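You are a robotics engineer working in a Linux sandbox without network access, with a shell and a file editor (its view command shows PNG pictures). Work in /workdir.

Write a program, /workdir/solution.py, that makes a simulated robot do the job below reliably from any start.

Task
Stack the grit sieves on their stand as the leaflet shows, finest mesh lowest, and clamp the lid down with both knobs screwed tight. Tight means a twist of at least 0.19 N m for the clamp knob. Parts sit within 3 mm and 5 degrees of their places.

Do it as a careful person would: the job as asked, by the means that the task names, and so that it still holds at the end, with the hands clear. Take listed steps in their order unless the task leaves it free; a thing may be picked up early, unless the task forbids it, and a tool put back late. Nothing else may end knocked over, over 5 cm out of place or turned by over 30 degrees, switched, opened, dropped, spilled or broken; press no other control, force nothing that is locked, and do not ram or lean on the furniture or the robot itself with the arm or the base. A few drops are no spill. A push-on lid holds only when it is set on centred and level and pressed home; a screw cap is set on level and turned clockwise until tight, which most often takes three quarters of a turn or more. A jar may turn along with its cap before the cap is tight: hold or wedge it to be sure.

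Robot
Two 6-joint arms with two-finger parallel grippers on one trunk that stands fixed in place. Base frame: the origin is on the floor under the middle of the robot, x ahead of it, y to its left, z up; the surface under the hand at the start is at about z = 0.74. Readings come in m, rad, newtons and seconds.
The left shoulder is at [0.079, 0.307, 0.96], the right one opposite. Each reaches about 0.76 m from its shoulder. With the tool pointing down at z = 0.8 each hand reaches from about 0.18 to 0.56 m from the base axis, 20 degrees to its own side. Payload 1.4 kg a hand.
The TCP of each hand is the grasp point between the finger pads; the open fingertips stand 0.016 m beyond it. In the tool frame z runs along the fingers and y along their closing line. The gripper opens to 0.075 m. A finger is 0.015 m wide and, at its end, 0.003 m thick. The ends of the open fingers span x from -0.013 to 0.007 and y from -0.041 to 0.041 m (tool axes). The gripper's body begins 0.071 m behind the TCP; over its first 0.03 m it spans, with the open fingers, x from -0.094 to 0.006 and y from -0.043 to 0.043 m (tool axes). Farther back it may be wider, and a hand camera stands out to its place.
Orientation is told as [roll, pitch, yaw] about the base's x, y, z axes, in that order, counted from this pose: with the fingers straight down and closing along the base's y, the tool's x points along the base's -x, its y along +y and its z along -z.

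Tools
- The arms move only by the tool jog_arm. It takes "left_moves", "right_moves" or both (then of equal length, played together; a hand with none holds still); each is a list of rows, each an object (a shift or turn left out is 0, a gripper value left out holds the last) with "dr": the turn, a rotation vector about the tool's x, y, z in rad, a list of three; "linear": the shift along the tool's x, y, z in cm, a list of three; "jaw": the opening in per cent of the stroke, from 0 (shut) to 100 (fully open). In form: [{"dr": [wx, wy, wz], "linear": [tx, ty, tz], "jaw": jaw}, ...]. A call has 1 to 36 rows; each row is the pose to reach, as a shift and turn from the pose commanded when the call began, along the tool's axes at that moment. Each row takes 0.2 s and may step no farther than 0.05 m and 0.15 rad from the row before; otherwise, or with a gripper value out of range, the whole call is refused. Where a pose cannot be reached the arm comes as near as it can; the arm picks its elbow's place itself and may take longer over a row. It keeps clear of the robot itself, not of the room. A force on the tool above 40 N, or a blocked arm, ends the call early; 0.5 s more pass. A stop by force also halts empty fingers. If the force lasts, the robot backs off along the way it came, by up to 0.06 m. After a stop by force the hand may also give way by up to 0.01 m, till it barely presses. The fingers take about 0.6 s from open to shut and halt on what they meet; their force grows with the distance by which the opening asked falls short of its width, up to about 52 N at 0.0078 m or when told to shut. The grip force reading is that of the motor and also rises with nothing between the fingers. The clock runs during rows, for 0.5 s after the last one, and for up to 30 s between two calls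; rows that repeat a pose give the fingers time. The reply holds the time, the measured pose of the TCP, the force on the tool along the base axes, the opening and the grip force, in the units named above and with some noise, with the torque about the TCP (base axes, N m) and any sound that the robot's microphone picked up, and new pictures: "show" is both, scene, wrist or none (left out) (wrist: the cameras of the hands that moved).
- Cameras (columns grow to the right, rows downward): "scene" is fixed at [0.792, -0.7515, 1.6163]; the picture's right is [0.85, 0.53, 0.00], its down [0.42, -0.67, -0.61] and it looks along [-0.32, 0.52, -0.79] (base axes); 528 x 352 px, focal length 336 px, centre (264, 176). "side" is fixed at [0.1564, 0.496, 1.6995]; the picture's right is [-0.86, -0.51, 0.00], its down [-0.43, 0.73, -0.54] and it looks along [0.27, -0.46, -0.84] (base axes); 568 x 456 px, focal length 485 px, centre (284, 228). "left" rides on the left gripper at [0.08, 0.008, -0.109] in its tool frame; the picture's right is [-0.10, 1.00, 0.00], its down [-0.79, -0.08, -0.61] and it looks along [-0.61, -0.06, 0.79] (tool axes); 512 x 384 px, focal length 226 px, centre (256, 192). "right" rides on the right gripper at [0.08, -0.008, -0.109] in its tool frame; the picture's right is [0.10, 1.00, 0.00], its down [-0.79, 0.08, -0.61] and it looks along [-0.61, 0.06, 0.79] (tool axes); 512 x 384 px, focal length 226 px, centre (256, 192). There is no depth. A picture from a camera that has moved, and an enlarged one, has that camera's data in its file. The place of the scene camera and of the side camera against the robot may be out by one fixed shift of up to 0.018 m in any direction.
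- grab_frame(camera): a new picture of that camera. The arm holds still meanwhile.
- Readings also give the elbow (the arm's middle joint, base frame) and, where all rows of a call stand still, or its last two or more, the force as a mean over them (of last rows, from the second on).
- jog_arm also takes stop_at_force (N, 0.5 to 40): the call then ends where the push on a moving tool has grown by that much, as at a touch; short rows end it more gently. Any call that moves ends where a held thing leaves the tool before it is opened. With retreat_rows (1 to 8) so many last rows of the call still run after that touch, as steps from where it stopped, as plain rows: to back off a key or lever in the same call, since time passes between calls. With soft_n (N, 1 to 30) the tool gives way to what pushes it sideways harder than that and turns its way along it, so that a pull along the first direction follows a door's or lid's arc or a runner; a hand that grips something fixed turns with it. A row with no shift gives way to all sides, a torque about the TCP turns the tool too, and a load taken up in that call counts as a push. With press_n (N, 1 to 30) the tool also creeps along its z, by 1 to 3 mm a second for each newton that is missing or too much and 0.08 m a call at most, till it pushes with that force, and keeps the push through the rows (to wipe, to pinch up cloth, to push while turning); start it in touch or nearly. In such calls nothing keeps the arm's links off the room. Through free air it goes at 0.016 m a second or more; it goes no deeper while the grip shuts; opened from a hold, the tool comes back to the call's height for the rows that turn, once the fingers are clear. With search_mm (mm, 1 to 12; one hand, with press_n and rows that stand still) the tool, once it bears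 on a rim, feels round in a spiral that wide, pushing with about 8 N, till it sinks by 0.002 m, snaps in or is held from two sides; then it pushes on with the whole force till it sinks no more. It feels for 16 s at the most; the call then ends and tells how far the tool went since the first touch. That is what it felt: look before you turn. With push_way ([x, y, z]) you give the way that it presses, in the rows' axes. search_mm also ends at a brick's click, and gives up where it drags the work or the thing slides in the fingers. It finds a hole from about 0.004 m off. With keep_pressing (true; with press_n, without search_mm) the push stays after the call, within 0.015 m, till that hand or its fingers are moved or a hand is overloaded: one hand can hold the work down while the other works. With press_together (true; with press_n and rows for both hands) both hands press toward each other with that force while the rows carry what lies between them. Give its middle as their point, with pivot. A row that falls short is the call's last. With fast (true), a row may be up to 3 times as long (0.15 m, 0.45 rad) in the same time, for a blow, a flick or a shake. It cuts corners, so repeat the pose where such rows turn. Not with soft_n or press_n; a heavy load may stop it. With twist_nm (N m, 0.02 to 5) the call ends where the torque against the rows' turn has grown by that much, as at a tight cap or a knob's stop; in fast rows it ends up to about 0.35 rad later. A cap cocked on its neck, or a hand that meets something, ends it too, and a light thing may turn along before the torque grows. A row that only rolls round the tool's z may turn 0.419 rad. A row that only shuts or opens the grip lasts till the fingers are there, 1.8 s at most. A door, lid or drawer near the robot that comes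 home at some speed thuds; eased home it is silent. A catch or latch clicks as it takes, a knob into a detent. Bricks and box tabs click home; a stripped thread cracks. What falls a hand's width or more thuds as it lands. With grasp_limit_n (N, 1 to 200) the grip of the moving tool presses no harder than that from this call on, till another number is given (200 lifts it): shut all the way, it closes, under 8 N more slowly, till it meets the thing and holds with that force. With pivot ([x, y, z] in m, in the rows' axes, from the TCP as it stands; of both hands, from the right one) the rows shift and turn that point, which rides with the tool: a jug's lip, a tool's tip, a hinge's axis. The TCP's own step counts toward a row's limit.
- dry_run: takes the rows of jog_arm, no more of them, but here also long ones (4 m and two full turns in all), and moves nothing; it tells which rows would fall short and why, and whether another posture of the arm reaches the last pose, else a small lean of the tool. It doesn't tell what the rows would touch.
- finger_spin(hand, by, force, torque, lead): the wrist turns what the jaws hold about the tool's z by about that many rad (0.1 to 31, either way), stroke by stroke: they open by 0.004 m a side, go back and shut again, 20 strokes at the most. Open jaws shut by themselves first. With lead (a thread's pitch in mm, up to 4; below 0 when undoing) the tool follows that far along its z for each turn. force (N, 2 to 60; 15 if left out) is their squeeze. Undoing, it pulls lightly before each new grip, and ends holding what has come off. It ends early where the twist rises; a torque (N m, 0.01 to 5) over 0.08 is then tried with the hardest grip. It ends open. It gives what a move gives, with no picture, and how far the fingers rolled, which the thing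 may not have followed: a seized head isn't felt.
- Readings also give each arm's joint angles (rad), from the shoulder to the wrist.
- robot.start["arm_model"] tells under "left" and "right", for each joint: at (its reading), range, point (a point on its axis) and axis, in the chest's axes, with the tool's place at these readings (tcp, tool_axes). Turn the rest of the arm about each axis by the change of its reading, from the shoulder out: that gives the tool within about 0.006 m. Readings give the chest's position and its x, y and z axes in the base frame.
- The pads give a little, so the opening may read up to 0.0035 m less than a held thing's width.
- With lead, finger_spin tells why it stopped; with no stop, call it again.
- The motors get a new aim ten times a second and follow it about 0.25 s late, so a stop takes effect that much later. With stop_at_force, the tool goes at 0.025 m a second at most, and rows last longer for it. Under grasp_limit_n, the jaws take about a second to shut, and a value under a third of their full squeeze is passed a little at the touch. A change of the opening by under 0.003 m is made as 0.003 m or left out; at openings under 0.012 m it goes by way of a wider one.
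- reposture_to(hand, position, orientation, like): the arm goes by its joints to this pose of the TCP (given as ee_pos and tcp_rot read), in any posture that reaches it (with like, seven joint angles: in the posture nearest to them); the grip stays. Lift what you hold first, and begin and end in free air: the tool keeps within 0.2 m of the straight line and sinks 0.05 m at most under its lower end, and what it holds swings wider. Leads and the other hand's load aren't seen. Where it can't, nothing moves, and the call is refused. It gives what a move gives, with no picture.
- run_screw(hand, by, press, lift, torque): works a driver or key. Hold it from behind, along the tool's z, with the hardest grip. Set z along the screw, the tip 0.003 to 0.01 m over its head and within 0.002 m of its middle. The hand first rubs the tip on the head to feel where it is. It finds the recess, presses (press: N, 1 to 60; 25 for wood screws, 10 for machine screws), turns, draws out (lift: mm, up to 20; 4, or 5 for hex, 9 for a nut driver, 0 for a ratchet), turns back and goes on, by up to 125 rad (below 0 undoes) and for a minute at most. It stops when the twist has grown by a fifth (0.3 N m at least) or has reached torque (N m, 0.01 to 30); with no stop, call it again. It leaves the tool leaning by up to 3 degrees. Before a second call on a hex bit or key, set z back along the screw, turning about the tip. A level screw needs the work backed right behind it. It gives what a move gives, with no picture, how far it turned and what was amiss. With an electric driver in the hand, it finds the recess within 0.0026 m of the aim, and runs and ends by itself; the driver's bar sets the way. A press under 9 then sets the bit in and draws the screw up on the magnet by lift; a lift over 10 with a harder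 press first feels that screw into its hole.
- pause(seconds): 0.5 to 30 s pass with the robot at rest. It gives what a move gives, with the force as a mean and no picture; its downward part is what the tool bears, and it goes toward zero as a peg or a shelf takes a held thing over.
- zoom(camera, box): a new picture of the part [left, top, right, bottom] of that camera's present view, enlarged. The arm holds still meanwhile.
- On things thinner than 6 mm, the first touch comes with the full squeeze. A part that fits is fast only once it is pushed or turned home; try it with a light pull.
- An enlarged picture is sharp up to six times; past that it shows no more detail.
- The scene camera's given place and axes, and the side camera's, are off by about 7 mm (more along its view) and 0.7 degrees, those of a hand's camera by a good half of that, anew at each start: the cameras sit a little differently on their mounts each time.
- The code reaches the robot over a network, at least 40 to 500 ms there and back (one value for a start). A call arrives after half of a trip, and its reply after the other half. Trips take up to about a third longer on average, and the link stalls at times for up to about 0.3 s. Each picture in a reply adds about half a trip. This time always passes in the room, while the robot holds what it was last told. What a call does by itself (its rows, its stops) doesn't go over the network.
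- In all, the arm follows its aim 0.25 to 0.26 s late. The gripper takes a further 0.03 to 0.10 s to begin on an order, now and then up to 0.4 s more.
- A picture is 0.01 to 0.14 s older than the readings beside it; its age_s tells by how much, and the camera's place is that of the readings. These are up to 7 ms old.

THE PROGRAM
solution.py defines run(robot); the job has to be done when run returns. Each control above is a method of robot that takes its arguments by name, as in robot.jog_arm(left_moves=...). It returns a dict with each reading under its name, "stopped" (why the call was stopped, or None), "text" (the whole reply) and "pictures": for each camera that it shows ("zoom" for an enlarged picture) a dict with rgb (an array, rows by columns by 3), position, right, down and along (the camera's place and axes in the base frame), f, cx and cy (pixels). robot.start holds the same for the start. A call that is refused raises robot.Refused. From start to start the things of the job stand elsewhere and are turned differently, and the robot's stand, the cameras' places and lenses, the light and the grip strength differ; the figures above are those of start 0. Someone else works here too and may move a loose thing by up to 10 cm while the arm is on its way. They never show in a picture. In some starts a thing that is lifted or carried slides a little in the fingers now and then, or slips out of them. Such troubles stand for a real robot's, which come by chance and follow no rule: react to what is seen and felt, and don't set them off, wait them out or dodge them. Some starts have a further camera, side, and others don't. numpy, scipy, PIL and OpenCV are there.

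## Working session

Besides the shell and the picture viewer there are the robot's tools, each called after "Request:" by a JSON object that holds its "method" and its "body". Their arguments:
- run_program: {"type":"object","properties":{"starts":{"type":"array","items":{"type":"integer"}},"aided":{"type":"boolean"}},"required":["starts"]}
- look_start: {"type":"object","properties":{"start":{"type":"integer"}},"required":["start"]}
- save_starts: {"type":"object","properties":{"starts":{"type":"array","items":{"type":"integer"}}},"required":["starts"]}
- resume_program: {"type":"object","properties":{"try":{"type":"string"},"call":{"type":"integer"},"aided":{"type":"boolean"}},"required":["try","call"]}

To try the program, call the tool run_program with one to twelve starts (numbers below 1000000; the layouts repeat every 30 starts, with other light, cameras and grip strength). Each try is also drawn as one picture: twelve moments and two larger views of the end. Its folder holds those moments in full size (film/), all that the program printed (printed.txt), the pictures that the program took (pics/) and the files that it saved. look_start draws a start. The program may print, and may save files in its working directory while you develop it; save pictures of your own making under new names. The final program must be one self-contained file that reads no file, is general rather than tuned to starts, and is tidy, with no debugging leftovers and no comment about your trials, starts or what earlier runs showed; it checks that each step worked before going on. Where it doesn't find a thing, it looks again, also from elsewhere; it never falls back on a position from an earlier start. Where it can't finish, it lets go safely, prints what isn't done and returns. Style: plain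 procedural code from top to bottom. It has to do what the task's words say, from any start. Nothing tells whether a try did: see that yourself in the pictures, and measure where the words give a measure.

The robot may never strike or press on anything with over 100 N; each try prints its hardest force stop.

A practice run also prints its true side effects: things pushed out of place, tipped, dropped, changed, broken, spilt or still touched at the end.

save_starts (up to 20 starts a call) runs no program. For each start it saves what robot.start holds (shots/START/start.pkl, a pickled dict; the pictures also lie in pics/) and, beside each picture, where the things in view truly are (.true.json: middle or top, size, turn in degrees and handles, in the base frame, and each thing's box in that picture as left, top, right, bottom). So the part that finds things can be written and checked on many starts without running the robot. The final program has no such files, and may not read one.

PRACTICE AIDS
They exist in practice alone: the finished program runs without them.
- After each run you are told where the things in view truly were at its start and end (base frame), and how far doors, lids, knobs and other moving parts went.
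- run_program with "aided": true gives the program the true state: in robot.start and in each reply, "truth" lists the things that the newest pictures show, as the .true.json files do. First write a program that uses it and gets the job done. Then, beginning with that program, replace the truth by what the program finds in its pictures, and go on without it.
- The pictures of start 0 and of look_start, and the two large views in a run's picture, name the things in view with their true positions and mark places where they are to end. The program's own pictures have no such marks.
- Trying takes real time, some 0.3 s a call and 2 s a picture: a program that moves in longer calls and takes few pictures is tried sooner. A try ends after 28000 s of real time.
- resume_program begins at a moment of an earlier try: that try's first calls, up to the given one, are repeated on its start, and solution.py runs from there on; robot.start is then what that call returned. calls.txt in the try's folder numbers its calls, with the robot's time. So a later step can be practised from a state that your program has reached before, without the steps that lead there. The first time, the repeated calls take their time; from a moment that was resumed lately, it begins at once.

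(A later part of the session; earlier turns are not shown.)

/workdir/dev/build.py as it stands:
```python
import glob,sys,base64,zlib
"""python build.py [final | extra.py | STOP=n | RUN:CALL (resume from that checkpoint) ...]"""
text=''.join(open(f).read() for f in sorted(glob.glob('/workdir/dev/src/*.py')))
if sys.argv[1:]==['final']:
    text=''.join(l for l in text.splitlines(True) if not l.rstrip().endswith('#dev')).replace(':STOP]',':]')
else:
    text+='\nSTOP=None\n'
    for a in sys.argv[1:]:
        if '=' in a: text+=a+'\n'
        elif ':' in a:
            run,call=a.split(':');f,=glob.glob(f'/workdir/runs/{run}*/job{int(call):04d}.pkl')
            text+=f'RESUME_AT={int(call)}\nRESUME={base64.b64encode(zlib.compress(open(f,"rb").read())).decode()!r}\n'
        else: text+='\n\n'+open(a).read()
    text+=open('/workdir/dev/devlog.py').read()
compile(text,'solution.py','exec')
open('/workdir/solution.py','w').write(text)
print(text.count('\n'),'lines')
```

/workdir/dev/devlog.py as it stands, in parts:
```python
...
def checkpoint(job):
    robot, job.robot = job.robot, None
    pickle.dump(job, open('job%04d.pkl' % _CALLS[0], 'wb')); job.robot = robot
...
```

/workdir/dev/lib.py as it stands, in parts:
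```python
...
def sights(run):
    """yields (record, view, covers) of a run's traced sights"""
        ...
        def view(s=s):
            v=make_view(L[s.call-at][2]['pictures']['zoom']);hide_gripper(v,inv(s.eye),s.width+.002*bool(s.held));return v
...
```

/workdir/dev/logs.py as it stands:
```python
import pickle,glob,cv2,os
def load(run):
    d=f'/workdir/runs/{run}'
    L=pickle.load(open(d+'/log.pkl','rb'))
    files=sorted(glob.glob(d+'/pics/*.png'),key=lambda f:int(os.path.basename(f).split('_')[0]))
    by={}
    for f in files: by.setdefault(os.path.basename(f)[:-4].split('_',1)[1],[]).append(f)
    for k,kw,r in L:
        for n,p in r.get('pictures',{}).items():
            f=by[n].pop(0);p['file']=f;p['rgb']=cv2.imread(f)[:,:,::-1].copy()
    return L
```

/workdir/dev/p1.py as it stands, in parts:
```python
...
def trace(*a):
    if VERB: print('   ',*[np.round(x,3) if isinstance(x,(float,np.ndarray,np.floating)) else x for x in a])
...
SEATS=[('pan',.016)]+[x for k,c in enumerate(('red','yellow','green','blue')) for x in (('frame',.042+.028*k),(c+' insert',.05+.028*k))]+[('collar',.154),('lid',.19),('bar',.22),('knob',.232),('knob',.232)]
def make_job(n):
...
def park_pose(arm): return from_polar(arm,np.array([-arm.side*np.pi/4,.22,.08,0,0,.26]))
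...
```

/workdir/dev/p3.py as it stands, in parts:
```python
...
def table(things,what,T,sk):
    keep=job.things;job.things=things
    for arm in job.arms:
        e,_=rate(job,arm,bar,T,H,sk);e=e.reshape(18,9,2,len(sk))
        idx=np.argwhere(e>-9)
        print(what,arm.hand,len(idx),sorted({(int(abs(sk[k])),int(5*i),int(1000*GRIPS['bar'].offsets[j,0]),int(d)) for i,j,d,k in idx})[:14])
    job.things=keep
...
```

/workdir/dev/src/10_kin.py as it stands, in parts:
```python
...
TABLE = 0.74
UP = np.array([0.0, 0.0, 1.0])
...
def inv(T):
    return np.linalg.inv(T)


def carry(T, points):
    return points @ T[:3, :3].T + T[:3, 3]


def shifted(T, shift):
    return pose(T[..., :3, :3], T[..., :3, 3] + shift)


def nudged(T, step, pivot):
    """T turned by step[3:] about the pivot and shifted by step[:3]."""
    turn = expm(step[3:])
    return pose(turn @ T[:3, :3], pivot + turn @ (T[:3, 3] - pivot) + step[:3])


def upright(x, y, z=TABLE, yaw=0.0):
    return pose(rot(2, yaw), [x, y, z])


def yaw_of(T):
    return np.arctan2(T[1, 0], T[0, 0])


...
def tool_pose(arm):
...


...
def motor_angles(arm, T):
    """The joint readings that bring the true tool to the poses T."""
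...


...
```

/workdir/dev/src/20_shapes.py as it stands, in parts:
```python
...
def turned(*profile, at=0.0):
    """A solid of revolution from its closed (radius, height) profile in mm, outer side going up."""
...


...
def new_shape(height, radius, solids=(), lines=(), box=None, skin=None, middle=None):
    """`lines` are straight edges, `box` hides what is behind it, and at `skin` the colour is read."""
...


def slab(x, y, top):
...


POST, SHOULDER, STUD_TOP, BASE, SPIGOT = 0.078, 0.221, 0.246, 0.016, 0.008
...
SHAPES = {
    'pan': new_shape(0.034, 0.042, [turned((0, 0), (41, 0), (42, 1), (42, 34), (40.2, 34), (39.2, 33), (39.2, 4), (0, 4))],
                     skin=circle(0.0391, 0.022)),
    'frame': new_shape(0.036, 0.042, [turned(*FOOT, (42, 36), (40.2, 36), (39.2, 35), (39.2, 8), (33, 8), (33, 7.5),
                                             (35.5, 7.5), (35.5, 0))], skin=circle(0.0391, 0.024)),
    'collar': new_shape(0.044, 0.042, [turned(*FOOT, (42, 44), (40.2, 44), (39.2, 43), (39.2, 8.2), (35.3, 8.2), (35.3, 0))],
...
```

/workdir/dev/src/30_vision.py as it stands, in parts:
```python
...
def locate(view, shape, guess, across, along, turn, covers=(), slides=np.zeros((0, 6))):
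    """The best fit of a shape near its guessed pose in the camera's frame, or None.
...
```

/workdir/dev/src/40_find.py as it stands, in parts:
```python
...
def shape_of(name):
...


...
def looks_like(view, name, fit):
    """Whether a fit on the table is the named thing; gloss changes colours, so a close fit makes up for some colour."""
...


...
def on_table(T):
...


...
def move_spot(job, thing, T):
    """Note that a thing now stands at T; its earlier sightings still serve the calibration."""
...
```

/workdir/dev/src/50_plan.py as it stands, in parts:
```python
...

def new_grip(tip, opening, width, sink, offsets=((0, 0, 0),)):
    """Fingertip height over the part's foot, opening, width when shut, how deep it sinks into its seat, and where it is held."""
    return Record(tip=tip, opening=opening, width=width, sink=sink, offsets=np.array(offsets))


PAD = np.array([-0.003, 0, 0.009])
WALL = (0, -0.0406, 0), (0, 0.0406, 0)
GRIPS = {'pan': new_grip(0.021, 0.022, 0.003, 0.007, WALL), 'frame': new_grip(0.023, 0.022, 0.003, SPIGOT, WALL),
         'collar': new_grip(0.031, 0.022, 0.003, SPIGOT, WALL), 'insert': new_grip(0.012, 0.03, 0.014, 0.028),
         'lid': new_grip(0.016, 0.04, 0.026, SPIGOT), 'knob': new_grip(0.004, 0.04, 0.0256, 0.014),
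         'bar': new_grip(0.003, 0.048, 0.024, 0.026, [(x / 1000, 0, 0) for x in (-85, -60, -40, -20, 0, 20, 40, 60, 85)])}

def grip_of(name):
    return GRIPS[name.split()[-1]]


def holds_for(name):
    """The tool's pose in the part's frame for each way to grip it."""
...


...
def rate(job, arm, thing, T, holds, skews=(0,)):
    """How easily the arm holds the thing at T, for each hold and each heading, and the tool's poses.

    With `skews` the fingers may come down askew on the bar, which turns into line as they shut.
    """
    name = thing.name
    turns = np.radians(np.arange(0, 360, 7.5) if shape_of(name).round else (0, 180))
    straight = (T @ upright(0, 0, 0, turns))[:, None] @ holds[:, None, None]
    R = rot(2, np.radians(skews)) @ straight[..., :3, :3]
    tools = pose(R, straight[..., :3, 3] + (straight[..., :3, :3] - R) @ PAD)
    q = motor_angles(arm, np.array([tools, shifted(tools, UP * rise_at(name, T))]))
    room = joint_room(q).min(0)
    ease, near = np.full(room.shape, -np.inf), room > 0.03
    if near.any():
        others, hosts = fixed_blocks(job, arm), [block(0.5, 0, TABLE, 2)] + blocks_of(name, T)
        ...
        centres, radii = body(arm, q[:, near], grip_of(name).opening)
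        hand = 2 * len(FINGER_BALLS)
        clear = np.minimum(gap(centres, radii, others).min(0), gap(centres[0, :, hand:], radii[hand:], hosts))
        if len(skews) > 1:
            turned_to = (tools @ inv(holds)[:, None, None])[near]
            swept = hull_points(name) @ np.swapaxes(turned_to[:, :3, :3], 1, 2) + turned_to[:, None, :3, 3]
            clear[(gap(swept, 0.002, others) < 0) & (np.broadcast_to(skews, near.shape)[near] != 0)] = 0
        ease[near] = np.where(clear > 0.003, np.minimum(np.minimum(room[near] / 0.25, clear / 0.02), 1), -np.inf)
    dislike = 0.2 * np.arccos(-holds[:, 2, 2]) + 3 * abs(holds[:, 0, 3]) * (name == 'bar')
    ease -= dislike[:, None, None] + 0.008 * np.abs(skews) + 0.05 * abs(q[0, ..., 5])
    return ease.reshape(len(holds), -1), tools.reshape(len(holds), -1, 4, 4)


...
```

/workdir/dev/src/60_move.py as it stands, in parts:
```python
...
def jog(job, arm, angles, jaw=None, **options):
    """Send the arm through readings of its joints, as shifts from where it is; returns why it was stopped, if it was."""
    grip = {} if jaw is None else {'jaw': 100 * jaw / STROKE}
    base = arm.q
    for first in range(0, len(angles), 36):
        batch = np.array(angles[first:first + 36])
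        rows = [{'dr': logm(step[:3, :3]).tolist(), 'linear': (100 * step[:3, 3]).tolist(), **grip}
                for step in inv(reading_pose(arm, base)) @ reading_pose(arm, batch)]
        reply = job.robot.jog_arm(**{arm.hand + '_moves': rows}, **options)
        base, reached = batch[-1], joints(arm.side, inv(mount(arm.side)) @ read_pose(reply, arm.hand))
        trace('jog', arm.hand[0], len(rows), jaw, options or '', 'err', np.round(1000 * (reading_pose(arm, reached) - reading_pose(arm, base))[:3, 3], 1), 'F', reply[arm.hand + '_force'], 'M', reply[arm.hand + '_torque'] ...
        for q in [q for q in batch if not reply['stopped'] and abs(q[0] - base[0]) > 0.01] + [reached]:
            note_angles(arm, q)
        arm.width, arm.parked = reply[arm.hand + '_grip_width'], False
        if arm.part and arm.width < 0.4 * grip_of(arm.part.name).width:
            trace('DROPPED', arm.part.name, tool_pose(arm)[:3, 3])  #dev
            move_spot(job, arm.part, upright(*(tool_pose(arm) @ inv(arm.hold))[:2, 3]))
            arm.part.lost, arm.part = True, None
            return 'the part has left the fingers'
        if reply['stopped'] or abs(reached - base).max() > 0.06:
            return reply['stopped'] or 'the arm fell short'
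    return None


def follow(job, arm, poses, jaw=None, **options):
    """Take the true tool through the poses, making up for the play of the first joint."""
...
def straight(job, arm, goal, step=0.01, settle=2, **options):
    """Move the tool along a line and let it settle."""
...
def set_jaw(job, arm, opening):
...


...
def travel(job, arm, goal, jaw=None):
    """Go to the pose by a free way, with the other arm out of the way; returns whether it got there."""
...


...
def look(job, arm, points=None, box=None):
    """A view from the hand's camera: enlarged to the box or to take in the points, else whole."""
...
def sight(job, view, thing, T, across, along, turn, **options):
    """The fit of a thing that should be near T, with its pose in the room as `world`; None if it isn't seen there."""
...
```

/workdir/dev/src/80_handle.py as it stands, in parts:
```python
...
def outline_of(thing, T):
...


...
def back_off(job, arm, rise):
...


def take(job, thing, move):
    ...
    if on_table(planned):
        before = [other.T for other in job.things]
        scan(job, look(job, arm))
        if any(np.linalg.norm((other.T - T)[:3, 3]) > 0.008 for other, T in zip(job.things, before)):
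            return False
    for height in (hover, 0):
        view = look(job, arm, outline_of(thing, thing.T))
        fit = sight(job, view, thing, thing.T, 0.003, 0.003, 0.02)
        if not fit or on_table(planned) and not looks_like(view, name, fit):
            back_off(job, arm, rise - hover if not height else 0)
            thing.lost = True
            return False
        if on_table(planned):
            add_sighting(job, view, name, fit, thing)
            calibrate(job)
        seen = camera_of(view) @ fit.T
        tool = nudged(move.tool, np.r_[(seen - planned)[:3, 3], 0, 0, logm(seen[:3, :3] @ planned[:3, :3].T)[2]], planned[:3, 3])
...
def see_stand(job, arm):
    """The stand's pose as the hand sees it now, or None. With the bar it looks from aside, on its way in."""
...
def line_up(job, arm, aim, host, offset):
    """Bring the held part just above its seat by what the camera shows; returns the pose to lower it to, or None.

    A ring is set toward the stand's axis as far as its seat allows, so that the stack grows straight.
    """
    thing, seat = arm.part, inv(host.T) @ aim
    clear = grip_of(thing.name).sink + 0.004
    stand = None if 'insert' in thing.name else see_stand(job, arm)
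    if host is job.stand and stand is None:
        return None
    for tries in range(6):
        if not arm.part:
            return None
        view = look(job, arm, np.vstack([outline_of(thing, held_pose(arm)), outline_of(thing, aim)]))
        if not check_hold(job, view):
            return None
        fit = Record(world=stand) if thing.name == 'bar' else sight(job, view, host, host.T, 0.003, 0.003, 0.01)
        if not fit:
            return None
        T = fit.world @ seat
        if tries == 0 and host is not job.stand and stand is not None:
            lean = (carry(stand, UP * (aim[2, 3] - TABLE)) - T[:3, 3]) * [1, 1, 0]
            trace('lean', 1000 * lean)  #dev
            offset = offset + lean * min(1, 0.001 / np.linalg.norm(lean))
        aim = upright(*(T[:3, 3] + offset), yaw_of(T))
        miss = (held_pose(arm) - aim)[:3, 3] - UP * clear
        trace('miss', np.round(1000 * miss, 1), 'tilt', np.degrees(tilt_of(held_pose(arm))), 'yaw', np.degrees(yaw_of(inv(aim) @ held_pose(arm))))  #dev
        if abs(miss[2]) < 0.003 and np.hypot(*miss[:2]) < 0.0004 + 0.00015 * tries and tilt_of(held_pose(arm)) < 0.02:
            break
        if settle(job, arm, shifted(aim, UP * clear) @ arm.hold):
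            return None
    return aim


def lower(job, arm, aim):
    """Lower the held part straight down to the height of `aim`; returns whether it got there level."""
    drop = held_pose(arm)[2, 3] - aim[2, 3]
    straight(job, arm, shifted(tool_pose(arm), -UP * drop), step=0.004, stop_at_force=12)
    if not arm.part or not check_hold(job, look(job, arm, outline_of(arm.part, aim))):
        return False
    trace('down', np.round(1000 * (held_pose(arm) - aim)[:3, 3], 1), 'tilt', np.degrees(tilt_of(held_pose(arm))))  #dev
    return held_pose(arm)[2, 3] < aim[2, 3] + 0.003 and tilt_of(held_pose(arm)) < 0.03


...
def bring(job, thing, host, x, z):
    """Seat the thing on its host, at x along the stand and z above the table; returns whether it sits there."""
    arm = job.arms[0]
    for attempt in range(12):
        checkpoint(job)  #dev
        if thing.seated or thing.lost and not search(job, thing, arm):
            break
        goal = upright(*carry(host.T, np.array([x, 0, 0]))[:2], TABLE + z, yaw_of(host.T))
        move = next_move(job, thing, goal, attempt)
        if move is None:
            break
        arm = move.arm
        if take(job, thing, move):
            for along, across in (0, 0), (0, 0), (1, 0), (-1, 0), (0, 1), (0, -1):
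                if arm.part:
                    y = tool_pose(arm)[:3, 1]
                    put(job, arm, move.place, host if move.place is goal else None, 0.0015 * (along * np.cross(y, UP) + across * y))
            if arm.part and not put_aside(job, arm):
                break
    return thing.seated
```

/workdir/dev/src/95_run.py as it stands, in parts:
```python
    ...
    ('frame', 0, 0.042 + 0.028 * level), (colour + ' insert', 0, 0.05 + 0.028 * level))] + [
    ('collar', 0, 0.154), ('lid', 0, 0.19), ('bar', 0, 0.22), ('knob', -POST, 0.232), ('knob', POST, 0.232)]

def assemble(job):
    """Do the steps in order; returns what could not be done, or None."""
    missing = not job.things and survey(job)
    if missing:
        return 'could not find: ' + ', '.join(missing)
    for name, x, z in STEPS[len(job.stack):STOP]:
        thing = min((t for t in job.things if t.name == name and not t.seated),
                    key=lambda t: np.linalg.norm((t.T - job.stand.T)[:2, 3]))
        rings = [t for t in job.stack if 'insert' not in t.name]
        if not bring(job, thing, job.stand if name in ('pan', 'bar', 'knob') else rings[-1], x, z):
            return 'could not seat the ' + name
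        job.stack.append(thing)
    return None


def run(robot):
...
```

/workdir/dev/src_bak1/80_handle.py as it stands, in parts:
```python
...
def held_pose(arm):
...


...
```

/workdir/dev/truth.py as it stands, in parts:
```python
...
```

```bash
cd /workdir/dev && grep -h 'more total\|stopped\|stroke' /workdir/runs/017_start4/trace.txt | awk '$1>585 && $1<610' | cut -c1-200; echo;  grep -h 'more total\|stopped' /workdir/runs/017_start1/trace.txt /workdir/runs/017_start19/trace.txt  | cut -c1-120; grep -h 'stroke [0-9] ' /workdir/runs/017_start1/trace.txt | cut -c1-150 | head -8
```

```text
586 more total 2178 p [-2.7 -0.3 2.8] yaw -38.9 F [-1.1 0.1 -4.9] M [0.13 -0.24 0.22]
587 more total 2179 p [-2.8 -0.8 2.7] yaw -40.5 F [-1.1 -1.1 -2.3] M [0.4 -0.01 0.37]
588 more total 2182 p [-4.3 -1.5 4.0] yaw -43.6 F [-1.5 -2.3 -1.8] M [0.62 -0.16 0.31]
594   jog r 21 None {'twist_nm': 0.25} err [-1.6 -6.3 0.1] F [-3.3 1.0 0] M [-0.14 -0.37 -0.22] w 24.0 stopped in row 2 (right hand): the torque grew by the amount asked; the commanded pose is now the
594 stroke 27 total 2183 p [-1.8 -1.1 2.5] yaw 44.5 F [-3.3 1.0 0] M [-0.14 -0.37 -0.22]
595 more total 2184 p [-0.7 -0.1 2.8] yaw 43.8 F [4.6 -2.5 0.6] M [0.16 0.47 0.21]
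596 more total 2185 p [-0.5 -1.6 2.6] yaw 42.7 F [0.8 -0.5 0] M [0.12 -0.03 0.36]
597 more total 2187 p [-0.3 -0.9 2.4] yaw 40.3 F [5.0 -0.8 -1.8] M [0.19 0.16 0.38]
598 more total 2190 p [-0.4 -2.6 2.8] yaw 38.1 F [6.2 -1.2 -4.1] M [0.28 0.25 0.48]
599 more total 2192 p [-0.9 -2.0 2.3] yaw 36.2 F [3.6 -0.2 -8.3] M [0.31 -0.01 0.46]
600 more total 2194 p [-2.0 -3.9 2.9] yaw 33.3 F [6.0 -2.3 -3.8] M [0.31 0.3 0.41]
601 more total 2197 p [-4.1 -6.2 3.1] yaw 30.3 F [5.0 -3.8 -2.8] M [0.37 0.16 0.48]
602 more total 2199 p [-4.1 -5.5 2.9] yaw 28.5 F [3.9 -6.0 -2.1] M [0.23 0.14 0.5]
603 more total 2201 p [-3.8 -4.7 2.9] yaw 26.6 F [2.5 -6.0 -0.6] M [0.1 0.21 0.59]
604 more total 2204 p [-3.7 -4.3 3.0] yaw 23.9 F [3.5 -7.7 -1.2] M [-0.03 0.24 0.61]
605 more total 2206 p [-3.6 -3.9 2.8] yaw 22.1 F [1.0 -7.3 0] M [0 0.15 0.7]
606 more total 2208 p [-3.6 -3.2 3.0] yaw 19.8 F [0.2 -7.9 -0.4] M [-0.22 -0.09 0.59]

800   jog r 30 None {'twist_nm': 0.25} err [-0.1 -5.8 -0.4] F [-0.1 1.0 0] M [-0.15 0.01 -0.03] w 24.2 stopped in row 18
582   jog r 17 None {'twist_nm': 0.25} err [-1.4 -0.1 -0.7] F [-0.3 0.9 0] M [0.04 -0.11 -0.09] w 24.9 stopped in row 13
583 more total 2169 p [-1.5 0.8 1.4] yaw -17.2 F [-0.6 -1.4 -0.6] M [0.2 -0.12 0.15]
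584 more total 2171 p [-1.5 0.8 1.6] yaw -19.2 F [-1.0 -0.8 -0.7] M [0.12 0.04 0.17]
585 more total 2173 p [-1.5 0.7 1.7] yaw -21.1 F [1.8 -0.3 1.3] M [0.15 0.23 0.2]
586 more total 2175 p [-1.6 -0.6 1.7] yaw -23.0 F [0.6 0.8 0] M [0.01 0.08 0.29]
587 more total 2177 p [-1.6 0.4 1.8] yaw -25.0 F [1.4 -0.4 0.5] M [0.1 0.21 0.29]
588 more total 2179 p [-1.5 0.6 1.8] yaw -26.9 F [0.2 -0.6 -4.4] M [0.23 -0.06 0.38]
589 more total 2181 p [-1.5 0.1 2.0] yaw -29.4 F [0.4 -0.6 -1.8] M [0.12 0.01 0.38]
590 more total 2183 p [-1.6 0.3 1.8] yaw -31.5 F [-1.4 -1.4 -3.9] M [0.19 0.1 0.41]
591 more total 2185 p [-1.3 0.4 1.8] yaw -33.7 F [-1.3 -0.9 -5.2] M [0.3 -0.07 0.45]
718   jog r 32 None {'twist_nm': 0.25} err [-4.6 -1.8 -1.1] F [0 -0.1 1.5] M [0.08 0 -0.06] w 24.4 stopped in row 20 (ri
432 stroke 0 total 22 p [-0.7 -1.1 11.1] yaw -13.3 F [-2.7 -0.5 0.7] M [0.01 0.04 -0.01]
438 stroke 1 total 74 p [-2.0 -1.4 7.6] yaw -12.8 F [-0.9 -0.9 -0.2] M [-0.05 -0.11 -0.01]
444 stroke 2 total 126 p [-2.6 -0.5 7.5] yaw -12.9 F [1.6 -0.1 1.2] M [-0.21 0.17 0.05]
450 stroke 3 total 178 p [-2.8 -0.2 6.8] yaw -13.1 F [-0.4 0.1 0.7] M [-0.01 0.05 0.04]
456 stroke 4 total 231 p [-3.1 -0.2 5.8] yaw -13.3 F [-0.1 0 -4.4] M [-0.04 -0.06 0.05]
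462 stroke 5 total 283 p [-2.6 0 7.2] yaw -13.0 F [0.2 -0.4 -0.7] M [0.03 0 -0.03]
468 stroke 6 total 335 p [-2.8 0.1 7.3] yaw -13.3 F [-1.2 -0.6 0.7] M [0.08 -0.09 0.03]
474 stroke 7 total 388 p [-2.2 -0.2 7.2] yaw -13.4 F [-0.7 -0.1 0.6] M [0.09 0.02 -0.01]
```

```bash
cd /workdir/dev && cat > k1.py <<'EOF'
from lib import *
import lib
def bar_shape(hw,top=12):
    return new_shape(0.012, 0.095, [turned((4.85, 12), (0, 12), at=x) for x in (-POST, POST)], **slab(95, hw, top))
B=bar_shape(float(sys.argv[1]))
for n in (1,3,4,10,19):
    S=list(sights(f'017_start{n}'))
    idx=[i for i,s in enumerate(S) if s.name=='stand' and s.held=='knob']
    groups=[]
    for i in idx:
        if groups and i-groups[-1][-1]<6: groups[-1].append(i)
        else: groups.append([i])
    for g in groups:
        after=[s for s in S[g[-1]+1:g[-1]+8] if s.name=='knob' and s.fit]
        if len(after)<3: continue
        cam=S[g[-1]].camera;tru=after[0].fit.world[:3,3]
        ray=tru-cam[:3,3];el=np.degrees(np.arctan2(-ray[2],np.hypot(*ray[:2])));f=ray*[1,1,0]/np.hypot(*ray[:2]);l=np.cross(UP,f)
        def show(p): d=1000*(p-tru);return '[%5.1f %5.1f %5.1f]'%(d@f,d@l,1000*(p[2]-.973))
        print(f'start {n} elev {el:.0f} later knob',*[show(a.fit.world[:3,3]) for a in after[1:5:1]])
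        for i in (g[0],g[1],g[-1]):
            s=S[i];v=s.view();x=POST*np.sign((inv(s.T)@np.r_[tru,1])[0]);top=np.array([x,0,.233])
            cov=[c for c in s.cov if c[0] is not SHAPES['bar']]
            fb=locate(v,B,inv(s.camera)@s.T@upright(0,0,.221),.003,.003,.01,cov)
            line=f'   f{v.f:4.0f} map {show(carry(s.T,top))} stud {show(carry(s.fit.world,top))}'
            if fb:
                W=s.camera@fb.T@upright(0,0,-.221)
                line+=f' bar {show(carry(W,top))} sc {fb.score:.2f}'
                G=shifted(s.T,carry(W,top)-carry(s.T,top))
                f2=locate(v,SHAPES['stand'],inv(s.camera)@G,.001,.0005,.001,s.cov)
                if f2: line+=f' both {show(carry(s.camera@f2.T,top))}'
            print(line)
EOF
OMP_NUM_THREADS=1 python k1.py 11.85
```

```text
start 1 elev 28 later knob [  0.0  -0.0  10.7] [ -2.0  -0.2   7.0] [ -1.9  -0.4   6.7] [ -1.9  -0.4   6.7]
   f 404 map [ -1.7  -0.4  -0.2] stud [  2.1  -0.0  -3.2] bar [ -1.3  -0.3  -0.7] sc 0.70 both [ -1.1   0.0  -1.1]
   f 807 map [ -1.7  -0.4  -0.2] stud [ -0.2  -0.0  -1.7] bar [ -1.6  -0.3  -0.4] sc 0.62 both [ -1.2   0.0  -1.0]
   f 902 map [ -1.7  -0.4  -0.2] stud [ -0.2   0.0  -0.7] bar [ -1.4  -0.3   0.3] sc 0.64 both [  0.0   0.0   0.6]
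start 1 elev 47 later knob [  0.0   0.0   6.8] [  0.5  -0.4   7.3] [  0.5  -0.1   6.5] [  0.4  -0.5   6.5]
   f 336 map [ -0.0  -0.3  -0.2] stud [  2.5  -0.1  -3.6] bar [  1.4  -0.6  -1.5] sc 0.48 both [  0.9  -0.1  -1.8]
   f 849 map [ -0.0  -0.3  -0.2] stud [  1.8  -0.1  -2.8] bar [  0.4  -0.5   0.5] sc 0.74 both [ -0.1  -0.1  -0.5]
   f 902 map [ -0.0  -0.3  -0.2] stud [  0.9   0.2  -2.4] bar [  0.5  -0.2   0.9] sc 0.69 both [  0.5   0.2   0.4]
start 3 elev 31 later knob [ -0.0  -0.0   6.1] [ -0.4   0.9   6.7] [ -0.2  -0.4   6.2] [ -0.8  -0.4   6.0]
   f 446 map [  0.4   0.5  -0.2] stud [  1.5  -0.5  -1.4] bar [  1.2  -1.5  -1.7] sc 0.57 both [  0.7  -0.4  -1.0]
   f 754 map [  0.4   0.5  -0.2] stud [  1.7  -0.5  -1.6] bar [  1.5  -1.4  -2.0] sc 0.62 both [  1.8  -0.5  -1.6]
   f 902 map [  0.4   0.5  -0.2] stud [  1.2  -0.3  -0.8] bar [  2.1  -1.1  -1.9] sc 0.60 both [  1.5  -0.3  -1.8]
start 4 elev 25 later knob [ -0.0  -0.0  10.3] [ -5.0  -3.3  10.6] [ -3.3  -2.4   8.8] [ -3.4  -2.3   8.7]
   f 409 map [ -1.5  -0.1  -0.1] stud [ -1.4  -0.2  -0.5] bar [ -0.5   0.2  -0.4] sc 0.70 both [ -1.0  -0.2  -0.7]
   f 819 map [ -1.5  -0.1  -0.1] stud [ -0.7  -0.2  -1.3] bar [ -1.0   0.2  -0.1] sc 0.65 both [ -1.5  -0.2  -0.8]
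   f 902 map [ -1.5  -0.1  -0.1] stud [ -0.4  -0.2  -1.1] bar [ -0.8   0.2   0.2] sc 0.66 both [ -0.8  -0.3   0.2]
start 4 elev 16 later knob [ -0.0  -0.0  14.1] [ -4.1   0.5  15.5] [ -0.1  -0.3  18.2] [  0.4  -1.9  16.3]
   f 418 map [ -4.0   0.6  -0.1] stud [ -9.3   0.2   2.4] bar [ -1.1   1.1  -1.1] sc 0.18 both [ -2.2   0.2  -2.4]
   f 802 map [ -4.0   0.6  -0.1] stud [ -5.9   0.2   1.3] bar [ -2.9   1.0  -0.3] sc 0.12 both [ -4.3   0.2  -1.6]
   f 902 map [ -4.0   0.6  -0.1] stud [ -4.5   1.1   0.8] bar [ -1.5   1.8  -0.5] sc 0.23 both [ -2.0   1.0   0.1]
start 10 elev 28 later knob [ -0.0  -0.0   6.9] [ -0.5   0.6   6.8] [ -0.6   1.1   6.8] [ -0.5   1.2   6.5]
   f 384 map [ -0.4   0.7  -0.1] stud [ -1.3   0.2  -0.2] bar [ -0.7   0.1  -1.0] sc 0.55 both [ -0.3   0.2  -0.8]
   f 802 map [ -0.4   0.7  -0.1] stud [  0.4   0.3  -0.9] bar [ -1.2   0.1  -0.6] sc 0.54 both [ -0.3   0.2  -0.5]
   f 902 map [ -0.4   0.7  -0.1] stud [ -0.1   0.5  -1.2] bar [ -0.5   0.4  -0.7] sc 0.59 both [ -0.4   0.5  -1.0]
start 10 elev 46 later knob [ -0.0   0.0   6.9] [  0.2   0.3   7.0] [ -0.0   0.3   6.1] [  0.4   0.1   6.1]
   f 342 map [  0.1   0.3  -0.1] stud [  2.8   0.3  -2.8] bar [  0.8   1.2  -0.7] sc 0.44 both [  1.3   0.3  -1.0]
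   f 843 map [  0.1   0.3  -0.1] stud [ -0.2   0.3   0.6] bar [  0.5   1.2  -0.2] sc 0.67 both [  0.5   0.3  -0.1]
   f 902 map [  0.1   0.3  -0.1] stud [ -0.2   0.1  -4.2] bar [  0.4   0.9  -0.4] sc 0.66 both [ -0.6   0.1  -1.3]
start 19 elev 39 later knob [ -0.0  -0.0   7.4] [  0.1   0.1   7.3] [  0.1   0.2   7.3] [ -0.0  -0.2   7.0]
   f 404 map [  0.6   0.3  -0.1] stud [  2.2   0.1  -1.7] bar [  1.1   1.0  -0.4] sc 0.71 both [  1.2   0.1  -0.8]
   f 855 map [  0.6   0.3  -0.1] stud [  1.3   0.1  -0.8] bar [  0.4   1.0   0.1] sc 0.64 both [  0.6   0.1  -0.3]
   f 902 map [  0.6   0.3  -0.1] stud [  1.2   0.1  -0.9] bar [  0.2   1.0   0.3] sc 0.66 both [  1.2   0.1   0.7]
start 19 elev 47 later knob [ -0.0   0.0   7.2] [  0.4  -0.2   7.5] [  0.3  -0.3   7.2] [  0.3  -0.1   6.8]
   f 342 map [  0.4   0.4  -0.1] stud [  2.3   1.0  -3.0] bar [  1.0   1.8  -0.5] sc 0.71 both [  0.7   1.0  -1.0]
   f 855 map [  0.4   0.4  -0.1] stud [  1.8   0.9  -2.2] bar [  0.8   1.6  -0.1] sc 0.66 both [  1.0   0.9  -1.0]
   f 902 map [  0.4   0.4  -0.1] stud [  1.6   0.6  -2.2] bar [  1.5   1.6  -0.7] sc 0.67 both [  1.3   0.6  -1.6]
```

```bash
cd /workdir/dev
cat > /tmp/a.py <<'EOF'
import sys;sys.path.insert(0,'/workdir/dev')
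from lib import *
import collections
D=collections.defaultdict(list)
for n in (1,3,4,6,10,19):
    at,S=pickle.load(open(f'/workdir/runs/017_start{n}/sights.pkl','rb'))
    for s in S:
        if not s['fit']: D[(s['name'],'none')].append(0);continue
        W=s['camera']@s['T']*0+s['T']
        kind='held' if s['held']==s['name'] and s['sds'][2]!=.01 else 'table' if W[2,3]<.748 else 'host' if s['sds'][2]==.01 else 'placed'
        D[(s['name'].split()[-1],kind)].append(s['fit'].score)
for k in sorted(D): print(k,len(D[k]),np.round(np.percentile(D[k],[0,5,25,50,95]),2))
EOF
python /tmp/a.py; grep -h DROPPED /workdir/runs/01[0-6]*/trace.txt
```

```text
('bar', 'held') 70 [0.61 0.65 0.7  0.75 0.9 ]
('bar', 'placed') 5 [0.57 0.6  0.71 0.74 0.83]
('bar', 'table') 11 [0.62 0.66 0.76 0.86 0.91]
('collar', 'held') 56 [0.49 0.49 0.55 0.57 0.69]
('collar', 'host') 15 [0.54 0.58 0.61 0.65 0.74]
('collar', 'placed') 5 [0.49 0.5  0.56 0.56 0.71]
('collar', 'table') 10 [0.52 0.53 0.6  0.61 0.74]
('frame', 'held') 238 [0.36 0.41 0.45 0.47 0.62]
('frame', 'host') 137 [0.34 0.4  0.44 0.49 0.63]
('frame', 'placed') 22 [0.41 0.42 0.44 0.47 0.6 ]
('frame', 'table') 58 [0.46 0.47 0.51 0.54 0.64]
('insert', 'held') 240 [0.32 0.41 0.57 0.6  0.67]
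('insert', 'placed') 21 [0.29 0.31 0.37 0.42 0.53]
('insert', 'table') 73 [0.04 0.58 0.64 0.67 0.71]
('knob', 'held') 106 [0.46 0.51 0.61 0.67 0.79]
('knob', 'placed') 257 [0.08 0.1  0.49 0.57 0.68]
('knob', 'table') 60 [0.58 0.59 0.62 0.64 0.68]
('lid', 'held') 50 [0.54 0.55 0.61 0.63 0.8 ]
('lid', 'placed') 5 [0.67 0.67 0.68 0.74 0.77]
('lid', 'table') 16 [0.54 0.57 0.59 0.7  0.84]
('pan', 'held') 80 [0.5  0.52 0.56 0.6  0.72]
('pan', 'host') 21 [0.41 0.46 0.51 0.55 0.64]
('pan', 'placed') 6 [0.57 0.57 0.58 0.61 0.75]
('pan', 'table') 13 [0.07 0.31 0.54 0.57 0.78]
('stand', 'table') 115 [0.3  0.37 0.44 0.5  0.76]
219 DROPPED frame [0.351 0.007 0.907]
415 DROPPED lid [0.581 -0.26 0.966]
428 DROPPED lid [0.588 -0.329 0.827]
467 DROPPED bar [0.311 -0.117 0.812]
519 DROPPED knob [0.438 -0.154 1.0]
```

```bash
cd /workdir/dev && rm -rf src_bak2 && cp -r src src_bak2 && python - <<'EOF'
import re
def sub(f,a,b,n=1):
    s=open('src/'+f).read();assert s.count(a)>=1,(f,a);open('src/'+f,'w').write(s.replace(a,b) if n==0 else s.replace(a,b,n))
# grips
sub('50_plan.py','''def new_grip(tip, opening, width, sink, offsets=((0, 0, 0),)):
    """Fingertip height over the part's foot, opening, width when shut, how deep it sinks into its seat, and where it is held."""
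    return Record(tip=tip, opening=opening, width=width, sink=sink, offsets=np.array(offsets))
''','''def new_grip(tip, opening, width, sink, slack, offsets=((0, 0, 0),)):
    """How a part is held and seated.

    `tip` is the fingertips' height over its foot, `width` the opening when shut on it, `sink` how deep it goes into its
    seat, `slack` how well it has to be lined up for that, and `offsets` are the places to hold it.
    """
    return Record(tip=tip, opening=opening, width=width, sink=sink, slack=slack, offsets=np.array(offsets))
''')
s=open('src/50_plan.py').read()
a=s.index("GRIPS = {");b=s.index("def grip_of")
s=s[:a]+'''GRIPS = {'pan': new_grip(0.021, 0.022, 0.003, 0.007, 0.0008, WALL),
         'frame': new_grip(0.023, 0.022, 0.003, SPIGOT, 0.0007, WALL),
         'collar': new_grip(0.031, 0.022, 0.003, SPIGOT, 0.0007, WALL),
         'insert': new_grip(0.012, 0.03, 0.014, 0.028, 0.0005),
         'lid': new_grip(0.016, 0.04, 0.026, SPIGOT, 0.0007),
         'knob': new_grip(0.004, 0.04, 0.0256, 0.0055, 0.0004),
         'bar': new_grip(0.003, 0.048, 0.024, 0.025, 0.0004, [(x / 1000, 0, 0) for x in (-85, -60, -40, -20, 0, 20, 40, 60, 85)])}


'''+s[b:]
s=s.replace("3 * abs(holds[:, 0, 3]) * (name == 'bar')","3 * abs(holds[:, 0, 3] + 0.015) * (name == 'bar')")
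open('src/50_plan.py','w').write(s)
# jog
sub('60_move.py','''        reply = job.robot.jog_arm(**{arm.hand + '_moves': rows}, **options)
''','''        try:
            reply = job.robot.jog_arm(**{arm.hand + '_moves': rows}, **options)
        except job.robot.Refused as refusal:
            trace('REFUSED', refusal)  #dev
            return str(refusal)
''')
sub('60_move.py','''        arm.width, arm.parked = reply[arm.hand + '_grip_width'], False
''','''        arm.width, arm.force, arm.torque = (reply[arm.hand + key] for key in ('_grip_width', '_force', '_torque'))
        arm.parked = False
''')
# take
sub('80_handle.py',"if not fit or on_table(planned) and not looks_like(view, name, fit):","if not fit or fit.score < 0.35:")
# line up
sub('80_handle.py',"sight(job, view, host, host.T, 0.003, 0.003, 0.01)","sight(job, view, host, host.T, 0.003, depth, 0.01)")
sub('80_handle.py','''    clear = grip_of(thing.name).sink + 0.004
    stand = None if 'insert' in thing.name else see_stand(job, arm)
    if host is job.stand and stand is None:
        return None
''','''    grip, depth = grip_of(thing.name), 0.0007 if thing.name == 'knob' else 0.003
    clear = grip.sink + 0.004
    stand = None if thing.name == 'knob' or 'insert' in thing.name else see_stand(job, arm)
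    if thing.name in ('pan', 'bar') and stand is None:
        return None
''')
sub('80_handle.py',"np.hypot(*miss[:2]) < 0.0004 + 0.00015 * tries","np.hypot(*miss[:2]) < grip.slack + 0.00015 * tries")
sub('80_handle.py',"drop = held_pose(arm)[2, 3] - aim[2, 3]\n","drop = held_pose(arm)[2, 3] - aim[2, 3] + 0.002\n")
sub('80_handle.py','''            for along, across in (0, 0), (0, 0), (1, 0), (-1, 0), (0, 1), (0, -1):''','''            for along, across in (0, 0), (-0.5, 0), (0.7, 0), (-1.5, 0), (0, 1), (0, -1), (2, 0):''')
open('src/90_tighten.py','w').write('''

# ---------------------------------------------------------------- tightening the knobs

KNOB_SEAT, THREAD, LEAD = 0.233, 0.0075, 0.00125
# The twist aimed at lies well over the 0.19 N m that count as tight, and under what turns the stand on the table.
TIGHT = 0.32


def best_swing(job, knob):
    """The arm, its hold on the knob, and the two headings between which it turns the knob with the most ease."""
    T, holds, swings = upright(*knob.T[:2, 3], TABLE + KNOB_SEAT), holds_for('knob'), []
    for arm in job.arms:
        for hold, ease in zip(holds, rate(job, arm, knob, T, holds)[0]):
            for count in range(4, 13):
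                worst = np.min([np.roll(ease, -k) for k in range(count + 1)], 0)
                swings.append(Record(arm=arm, hold=hold, low=HEADINGS[worst.argmax()], high=HEADINGS[worst.argmax()] + HEADINGS[count],
                                     merit=min(worst.max(), 0.35) + 0.04 * count - 0.7 * np.arccos(-hold[2, 2])))
    return max(swings, key=lambda swing: swing.merit)


def tool_on(swing, place, heading):
    return upright(*place, heading) @ swing.hold


def heading_in(swing):
    middle = (swing.low + swing.high) / 2
    return middle + yaw_of(upright(0, 0, 0, -middle) @ tool_pose(swing.arm) @ inv(swing.hold))


def swing_to(job, swing, place, end, step, **options):
    """Take the hand round the knob's axis to the heading `end`; returns why it was stopped, if it was."""
    start = heading_in(swing)
    headings = np.r_[np.linspace(start, end, int(abs(end - start) / step) + 2)[1:], end, end]
    return follow(job, swing.arm, tool_on(swing, place, headings), **options)


def twist_of(swing):
    """The torque against a clockwise turn, about the knob's axis."""
    return (swing.arm.torque + np.cross(tool_pose(swing.arm)[:3, :3] @ -PAD, swing.arm.force))[2]


def wind(job, swing, place):
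    """Turn the knob clockwise stroke by stroke, in small steps once it bears; returns whether the twist says it is tight."""
    arm, grip = swing.arm, GRIPS['knob']
    turns, bears, idle = 0.0, False, [0.0]
    for _ in range(int(9 * 2 * np.pi / (swing.high - swing.low))):
        set_jaw(job, arm, 0)
        if abs(arm.width - grip.width) > 0.004:
            return False
        start, twists = heading_in(swing), [0.0]
        if not bears:
            stopped = swing_to(job, swing, place, swing.low, 0.1, twist_nm=0.25)
            idle.append(twist_of(swing))
            twists.append(TIGHT if stopped else idle[-1] - np.median(idle))
        for _ in range(int((start - swing.low) / 0.035) * bears):
            tool = tool_pose(arm)
            jog(job, arm, [motor_angles(arm, nudged(tool, np.r_[0, 0, 0, -0.035 * UP], carry(tool, PAD)))] * 3)
            twists.append(twist_of(swing) - max(np.median(idle), 0))
            trace('twist', twists[-1], 'F', arm.force, 'at', np.degrees(heading_in(swing) - start))  #dev
            if np.mean(twists[-2:]) > TIGHT and min(twists[-2:]) > 0.85 * TIGHT:
                trace('TIGHT', 'turns', turns, 'idle', np.median(idle), twists[-2:], arm.force)  #dev
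                return True
        bears, turn = twists[-1] > 0.15, (start - heading_in(swing)) / (2 * np.pi)
        turns += turn  #dev
        trace('stroke', turns, 'twist', twists[-1], 'F', arm.force, 'off', 1000 * ((tool_pose(arm) @ inv(swing.hold))[:3, 3] - place))  #dev
        place = np.r_[place[:2], max(place[2] - LEAD * turn, TABLE + KNOB_SEAT)]
        jog(job, arm, [arm.q] * 3, grip.opening)
        if swing_to(job, swing, place, swing.high, 0.14):
            return False
    return False


def tighten(job, knob):
    """Screw a knob that rests on its stud down onto the bar; returns whether it is felt to be tight and seen to be down."""
    opening = GRIPS['knob'].opening
    for attempt in range(3):
        checkpoint(job)  #dev
        swing = best_swing(job, knob)
        arm, middle = swing.arm, (swing.low + swing.high) / 2
        trace('plan', 'tighten', arm.hand, 'stops 0 merit', swing.merit, 'pitch', np.degrees(np.arccos(-swing.hold[2, 2])), 'range', np.degrees(swing.high - swing.low))  #dev
        if swing.merit == -np.inf or not travel(job, arm, tool_on(swing, knob.T[:3, 3] + UP * 0.026, middle), opening):
            return False
        for height in (0.018, 0):
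            fit = sight(job, look(job, arm, outline_of(knob, knob.T)), knob, knob.T, 0.003, 0.003, 0.02)
            if not fit:
                return False
            move_spot(job, knob, upright(*fit.world[:3, 3]))
            straight(job, arm, tool_on(swing, knob.T[:3, 3] + UP * height, middle), stop_at_force=12)
        tight = not swing_to(job, swing, knob.T[:3, 3], swing.high, 0.14) and wind(job, swing, knob.T[:3, 3])
        set_jaw(job, arm, opening)
        back_off(job, arm, 0.026)
        seat = upright(*knob.T[:2, 3], TABLE + KNOB_SEAT)
        fit = sight(job, look(job, arm, outline_of(knob, seat)), knob, seat, 0.003, 0.003, 0.02)
        if fit:
            move_spot(job, knob, upright(*fit.world[:3, 3]))
            if tight and knob.T[2, 3] < seat[2, 3] + 0.003:
                return True
    return False
''')
sub('50_plan.py',"np.radians(np.arange(0, 360, 7.5) if shape_of(name).round else (0, 180))","HEADINGS if shape_of(name).round else np.array([0, np.pi])")
sub('50_plan.py',"PAD = np.array([-0.003, 0, 0.009])\n","PAD = np.array([-0.003, 0, 0.009])\nHEADINGS = np.radians(np.arange(0, 360, 7.5))\n")
sub('95_run.py',"('bar', 0, 0.22), ('knob', -POST, 0.232), ('knob', POST, 0.232)]","('bar', 0, SHOULDER)] + [('knob', x, KNOB_SEAT + THREAD) for x in (-POST, POST)]")
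sub('95_run.py','''        job.stack.append(thing)
    return None
''','''        job.stack.append(thing)
    loose = [knob for knob in job.stack if knob.name == 'knob' and not tighten(job, knob)]
    return f'{len(loose)} of the knobs could not be tightened' if loose else None
''')
EOF
cat > p5.py <<'EOF'
from p1 import *
for n in eval(sys.argv[1]):
    job=make_job(n)
    for a in job.arms: a.q=motor_angles(a,park_pose(a))
    kn=0
    for name,z in SEATS:
        dx=0
        if name=='knob': dx=(-POST,POST)[kn];kn+=1;z=.2405
        th=[t for t in job.things if t.name==name and on_table(t.T)][0];th.T=job.stand.T@upright(dx,0,z)
    line=f'{n:2d}'
    for k in job.things:
        if k.name=='knob':
            s=best_swing(job,k);p=np.arccos(-s.hold[2,2]);c=(s.high-s.low)/HEADINGS[1]
            line+=' | %s p%d range %d ease %.2f'%(s.arm.hand[0],round(np.degrees(p)),round(np.degrees(s.high-s.low)),s.merit-.04*c+.7*p)
    print(line,flush=True)
EOF
OMP_NUM_THREADS=1 python p5.py "range(20)"
```

```text
 0 | r p30 range 83 ease 0.35 | r p20 range 90 ease 0.35
 1 | r p15 range 90 ease 0.35 | r p35 range 52 ease 0.35
 2 | r p30 range 90 ease 0.35 | r p20 range 83 ease 0.35
 3 | l p55 range 90 ease 0.35 | l p40 range 90 ease 0.35
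 4 | r p30 range 83 ease 0.35 | r p10 range 90 ease 0.35
 5 | l p5 range 90 ease 0.29 | l p25 range 90 ease 0.35
 6 | l p25 range 90 ease 0.35 | r p35 range 83 ease 0.35
 7 | l p20 range 90 ease 0.35 | r p30 range 90 ease 0.35
 8 | l p25 range 83 ease 0.35 | l p25 range 90 ease 0.35
 9 | l p20 range 90 ease 0.35 | l p30 range 90 ease 0.35
10 | l p35 range 45 ease 0.35 | l p15 range 90 ease 0.35
11 | l p20 range 90 ease 0.29 | l p35 range 83 ease 0.33
12 | l p30 range 90 ease 0.35 | l p40 range 90 ease 0.35
13 | l p25 range 90 ease 0.35 | l p40 range 90 ease 0.35
14 | r p40 range 75 ease 0.23 | r p15 range 90 ease 0.35
15 | l p50 range 90 ease 0.35 | r p55 range 90 ease 0.35
16 | l p25 range 90 ease 0.35 | l p40 range 90 ease 0.35
17 | l p25 range 90 ease 0.35 | l p30 range 90 ease 0.35
18 | l p50 range 90 ease 0.35 | r p45 range 90 ease 0.31
19 | r p10 range 90 ease 0.35 | r p30 range 90 ease 0.35
```

```bash
cd /workdir/dev && python build.py 017_start10:424
```

```text
1588 lines
```

Request:
{"method": "resume_program", "body": {"try": "017_start10", "call": 424, "aided": true}}

```text
start 10: the program ran to its end; ended at 1379 s after 346 calls; force stops 0; side effects: none; picture: runs/019_start10/film.png
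truly, at the start (base frame, m): sieve stand middle [0.488, 0.143, 0.863], turned 145.0 degrees; catch pan middle [0.265, 0.194, 0.757], turned -90.0 degrees; sieve frame middle [0.488, 0.345, 0.758], turned -175.0 degrees; red mesh insert middle [0.441, -0.019, 0.752], turned -89.0 degrees; sieve frame middle [0.255, 0.451, 0.758], turned -7.0 degrees; yellow mesh insert middle [0.253, 0.077, 0.752], turned 94.0 degrees; sieve frame middle [0.318, 0.329, 0.758], turned -7.0 degrees; green mesh insert middle [0.298, -0.238, 0.752], turned 156.0 degrees; sieve frame middle [0.495, 0.475, 0.758], turned -15.0 degrees; blue mesh insert middle [0.43, -0.188, 0.752], turned -131.0 degrees; filling collar middle [0.393, 0.605, 0.762], turned -155.0 degrees; sieve lid middle [0.474, -0.34, 0.755], turned -81.0 degrees; clamp bar middle [0.336, 0.15, 0.746], turned -90.0 degrees; clamp knob middle [0.367, -0.076, 0.747], turned 179.0 degrees; clamp knob middle [0.32, -0.011, 0.747], turned 100.0 degrees; leaflet middle [0.743, 0.153, 0.873], turned -91.0 degrees
truly, at the end (base frame, m): sieve stand middle [0.488, 0.143, 0.863], turned 145.0 degrees; catch pan middle [0.489, 0.143, 0.773], turned -33.0 degrees; sieve frame middle [0.489, 0.143, 0.8], turned 169.0 degrees; red mesh insert middle [0.489, 0.142, 0.802], turned -111.0 degrees; sieve frame middle [0.489, 0.144, 0.884], turned -92.0 degrees; yellow mesh insert middle [0.49, 0.143, 0.83], turned -145.0 degrees; sieve frame middle [0.489, 0.143, 0.828], turned -39.0 degrees; green mesh insert middle [0.489, 0.144, 0.858], turned -89.0 degrees; sieve frame middle [0.489, 0.144, 0.856], turned -47.0 degrees; blue mesh insert middle [0.489, 0.145, 0.886], turned -100.0 degrees; filling collar middle [0.489, 0.144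, 0.916], turned 148.0 degrees; sieve lid middle [0.489, 0.144, 0.945], turned -27.0 degrees; clamp bar middle [0.488, 0.144, 0.967], turned -36.0 degrees; clamp knob middle [0.425, 0.189, 0.98], turned -162.0 degrees; clamp knob middle [0.552, 0.098, 0.98], turned 115.0 degrees
The sieves are stacked and clamped.
```

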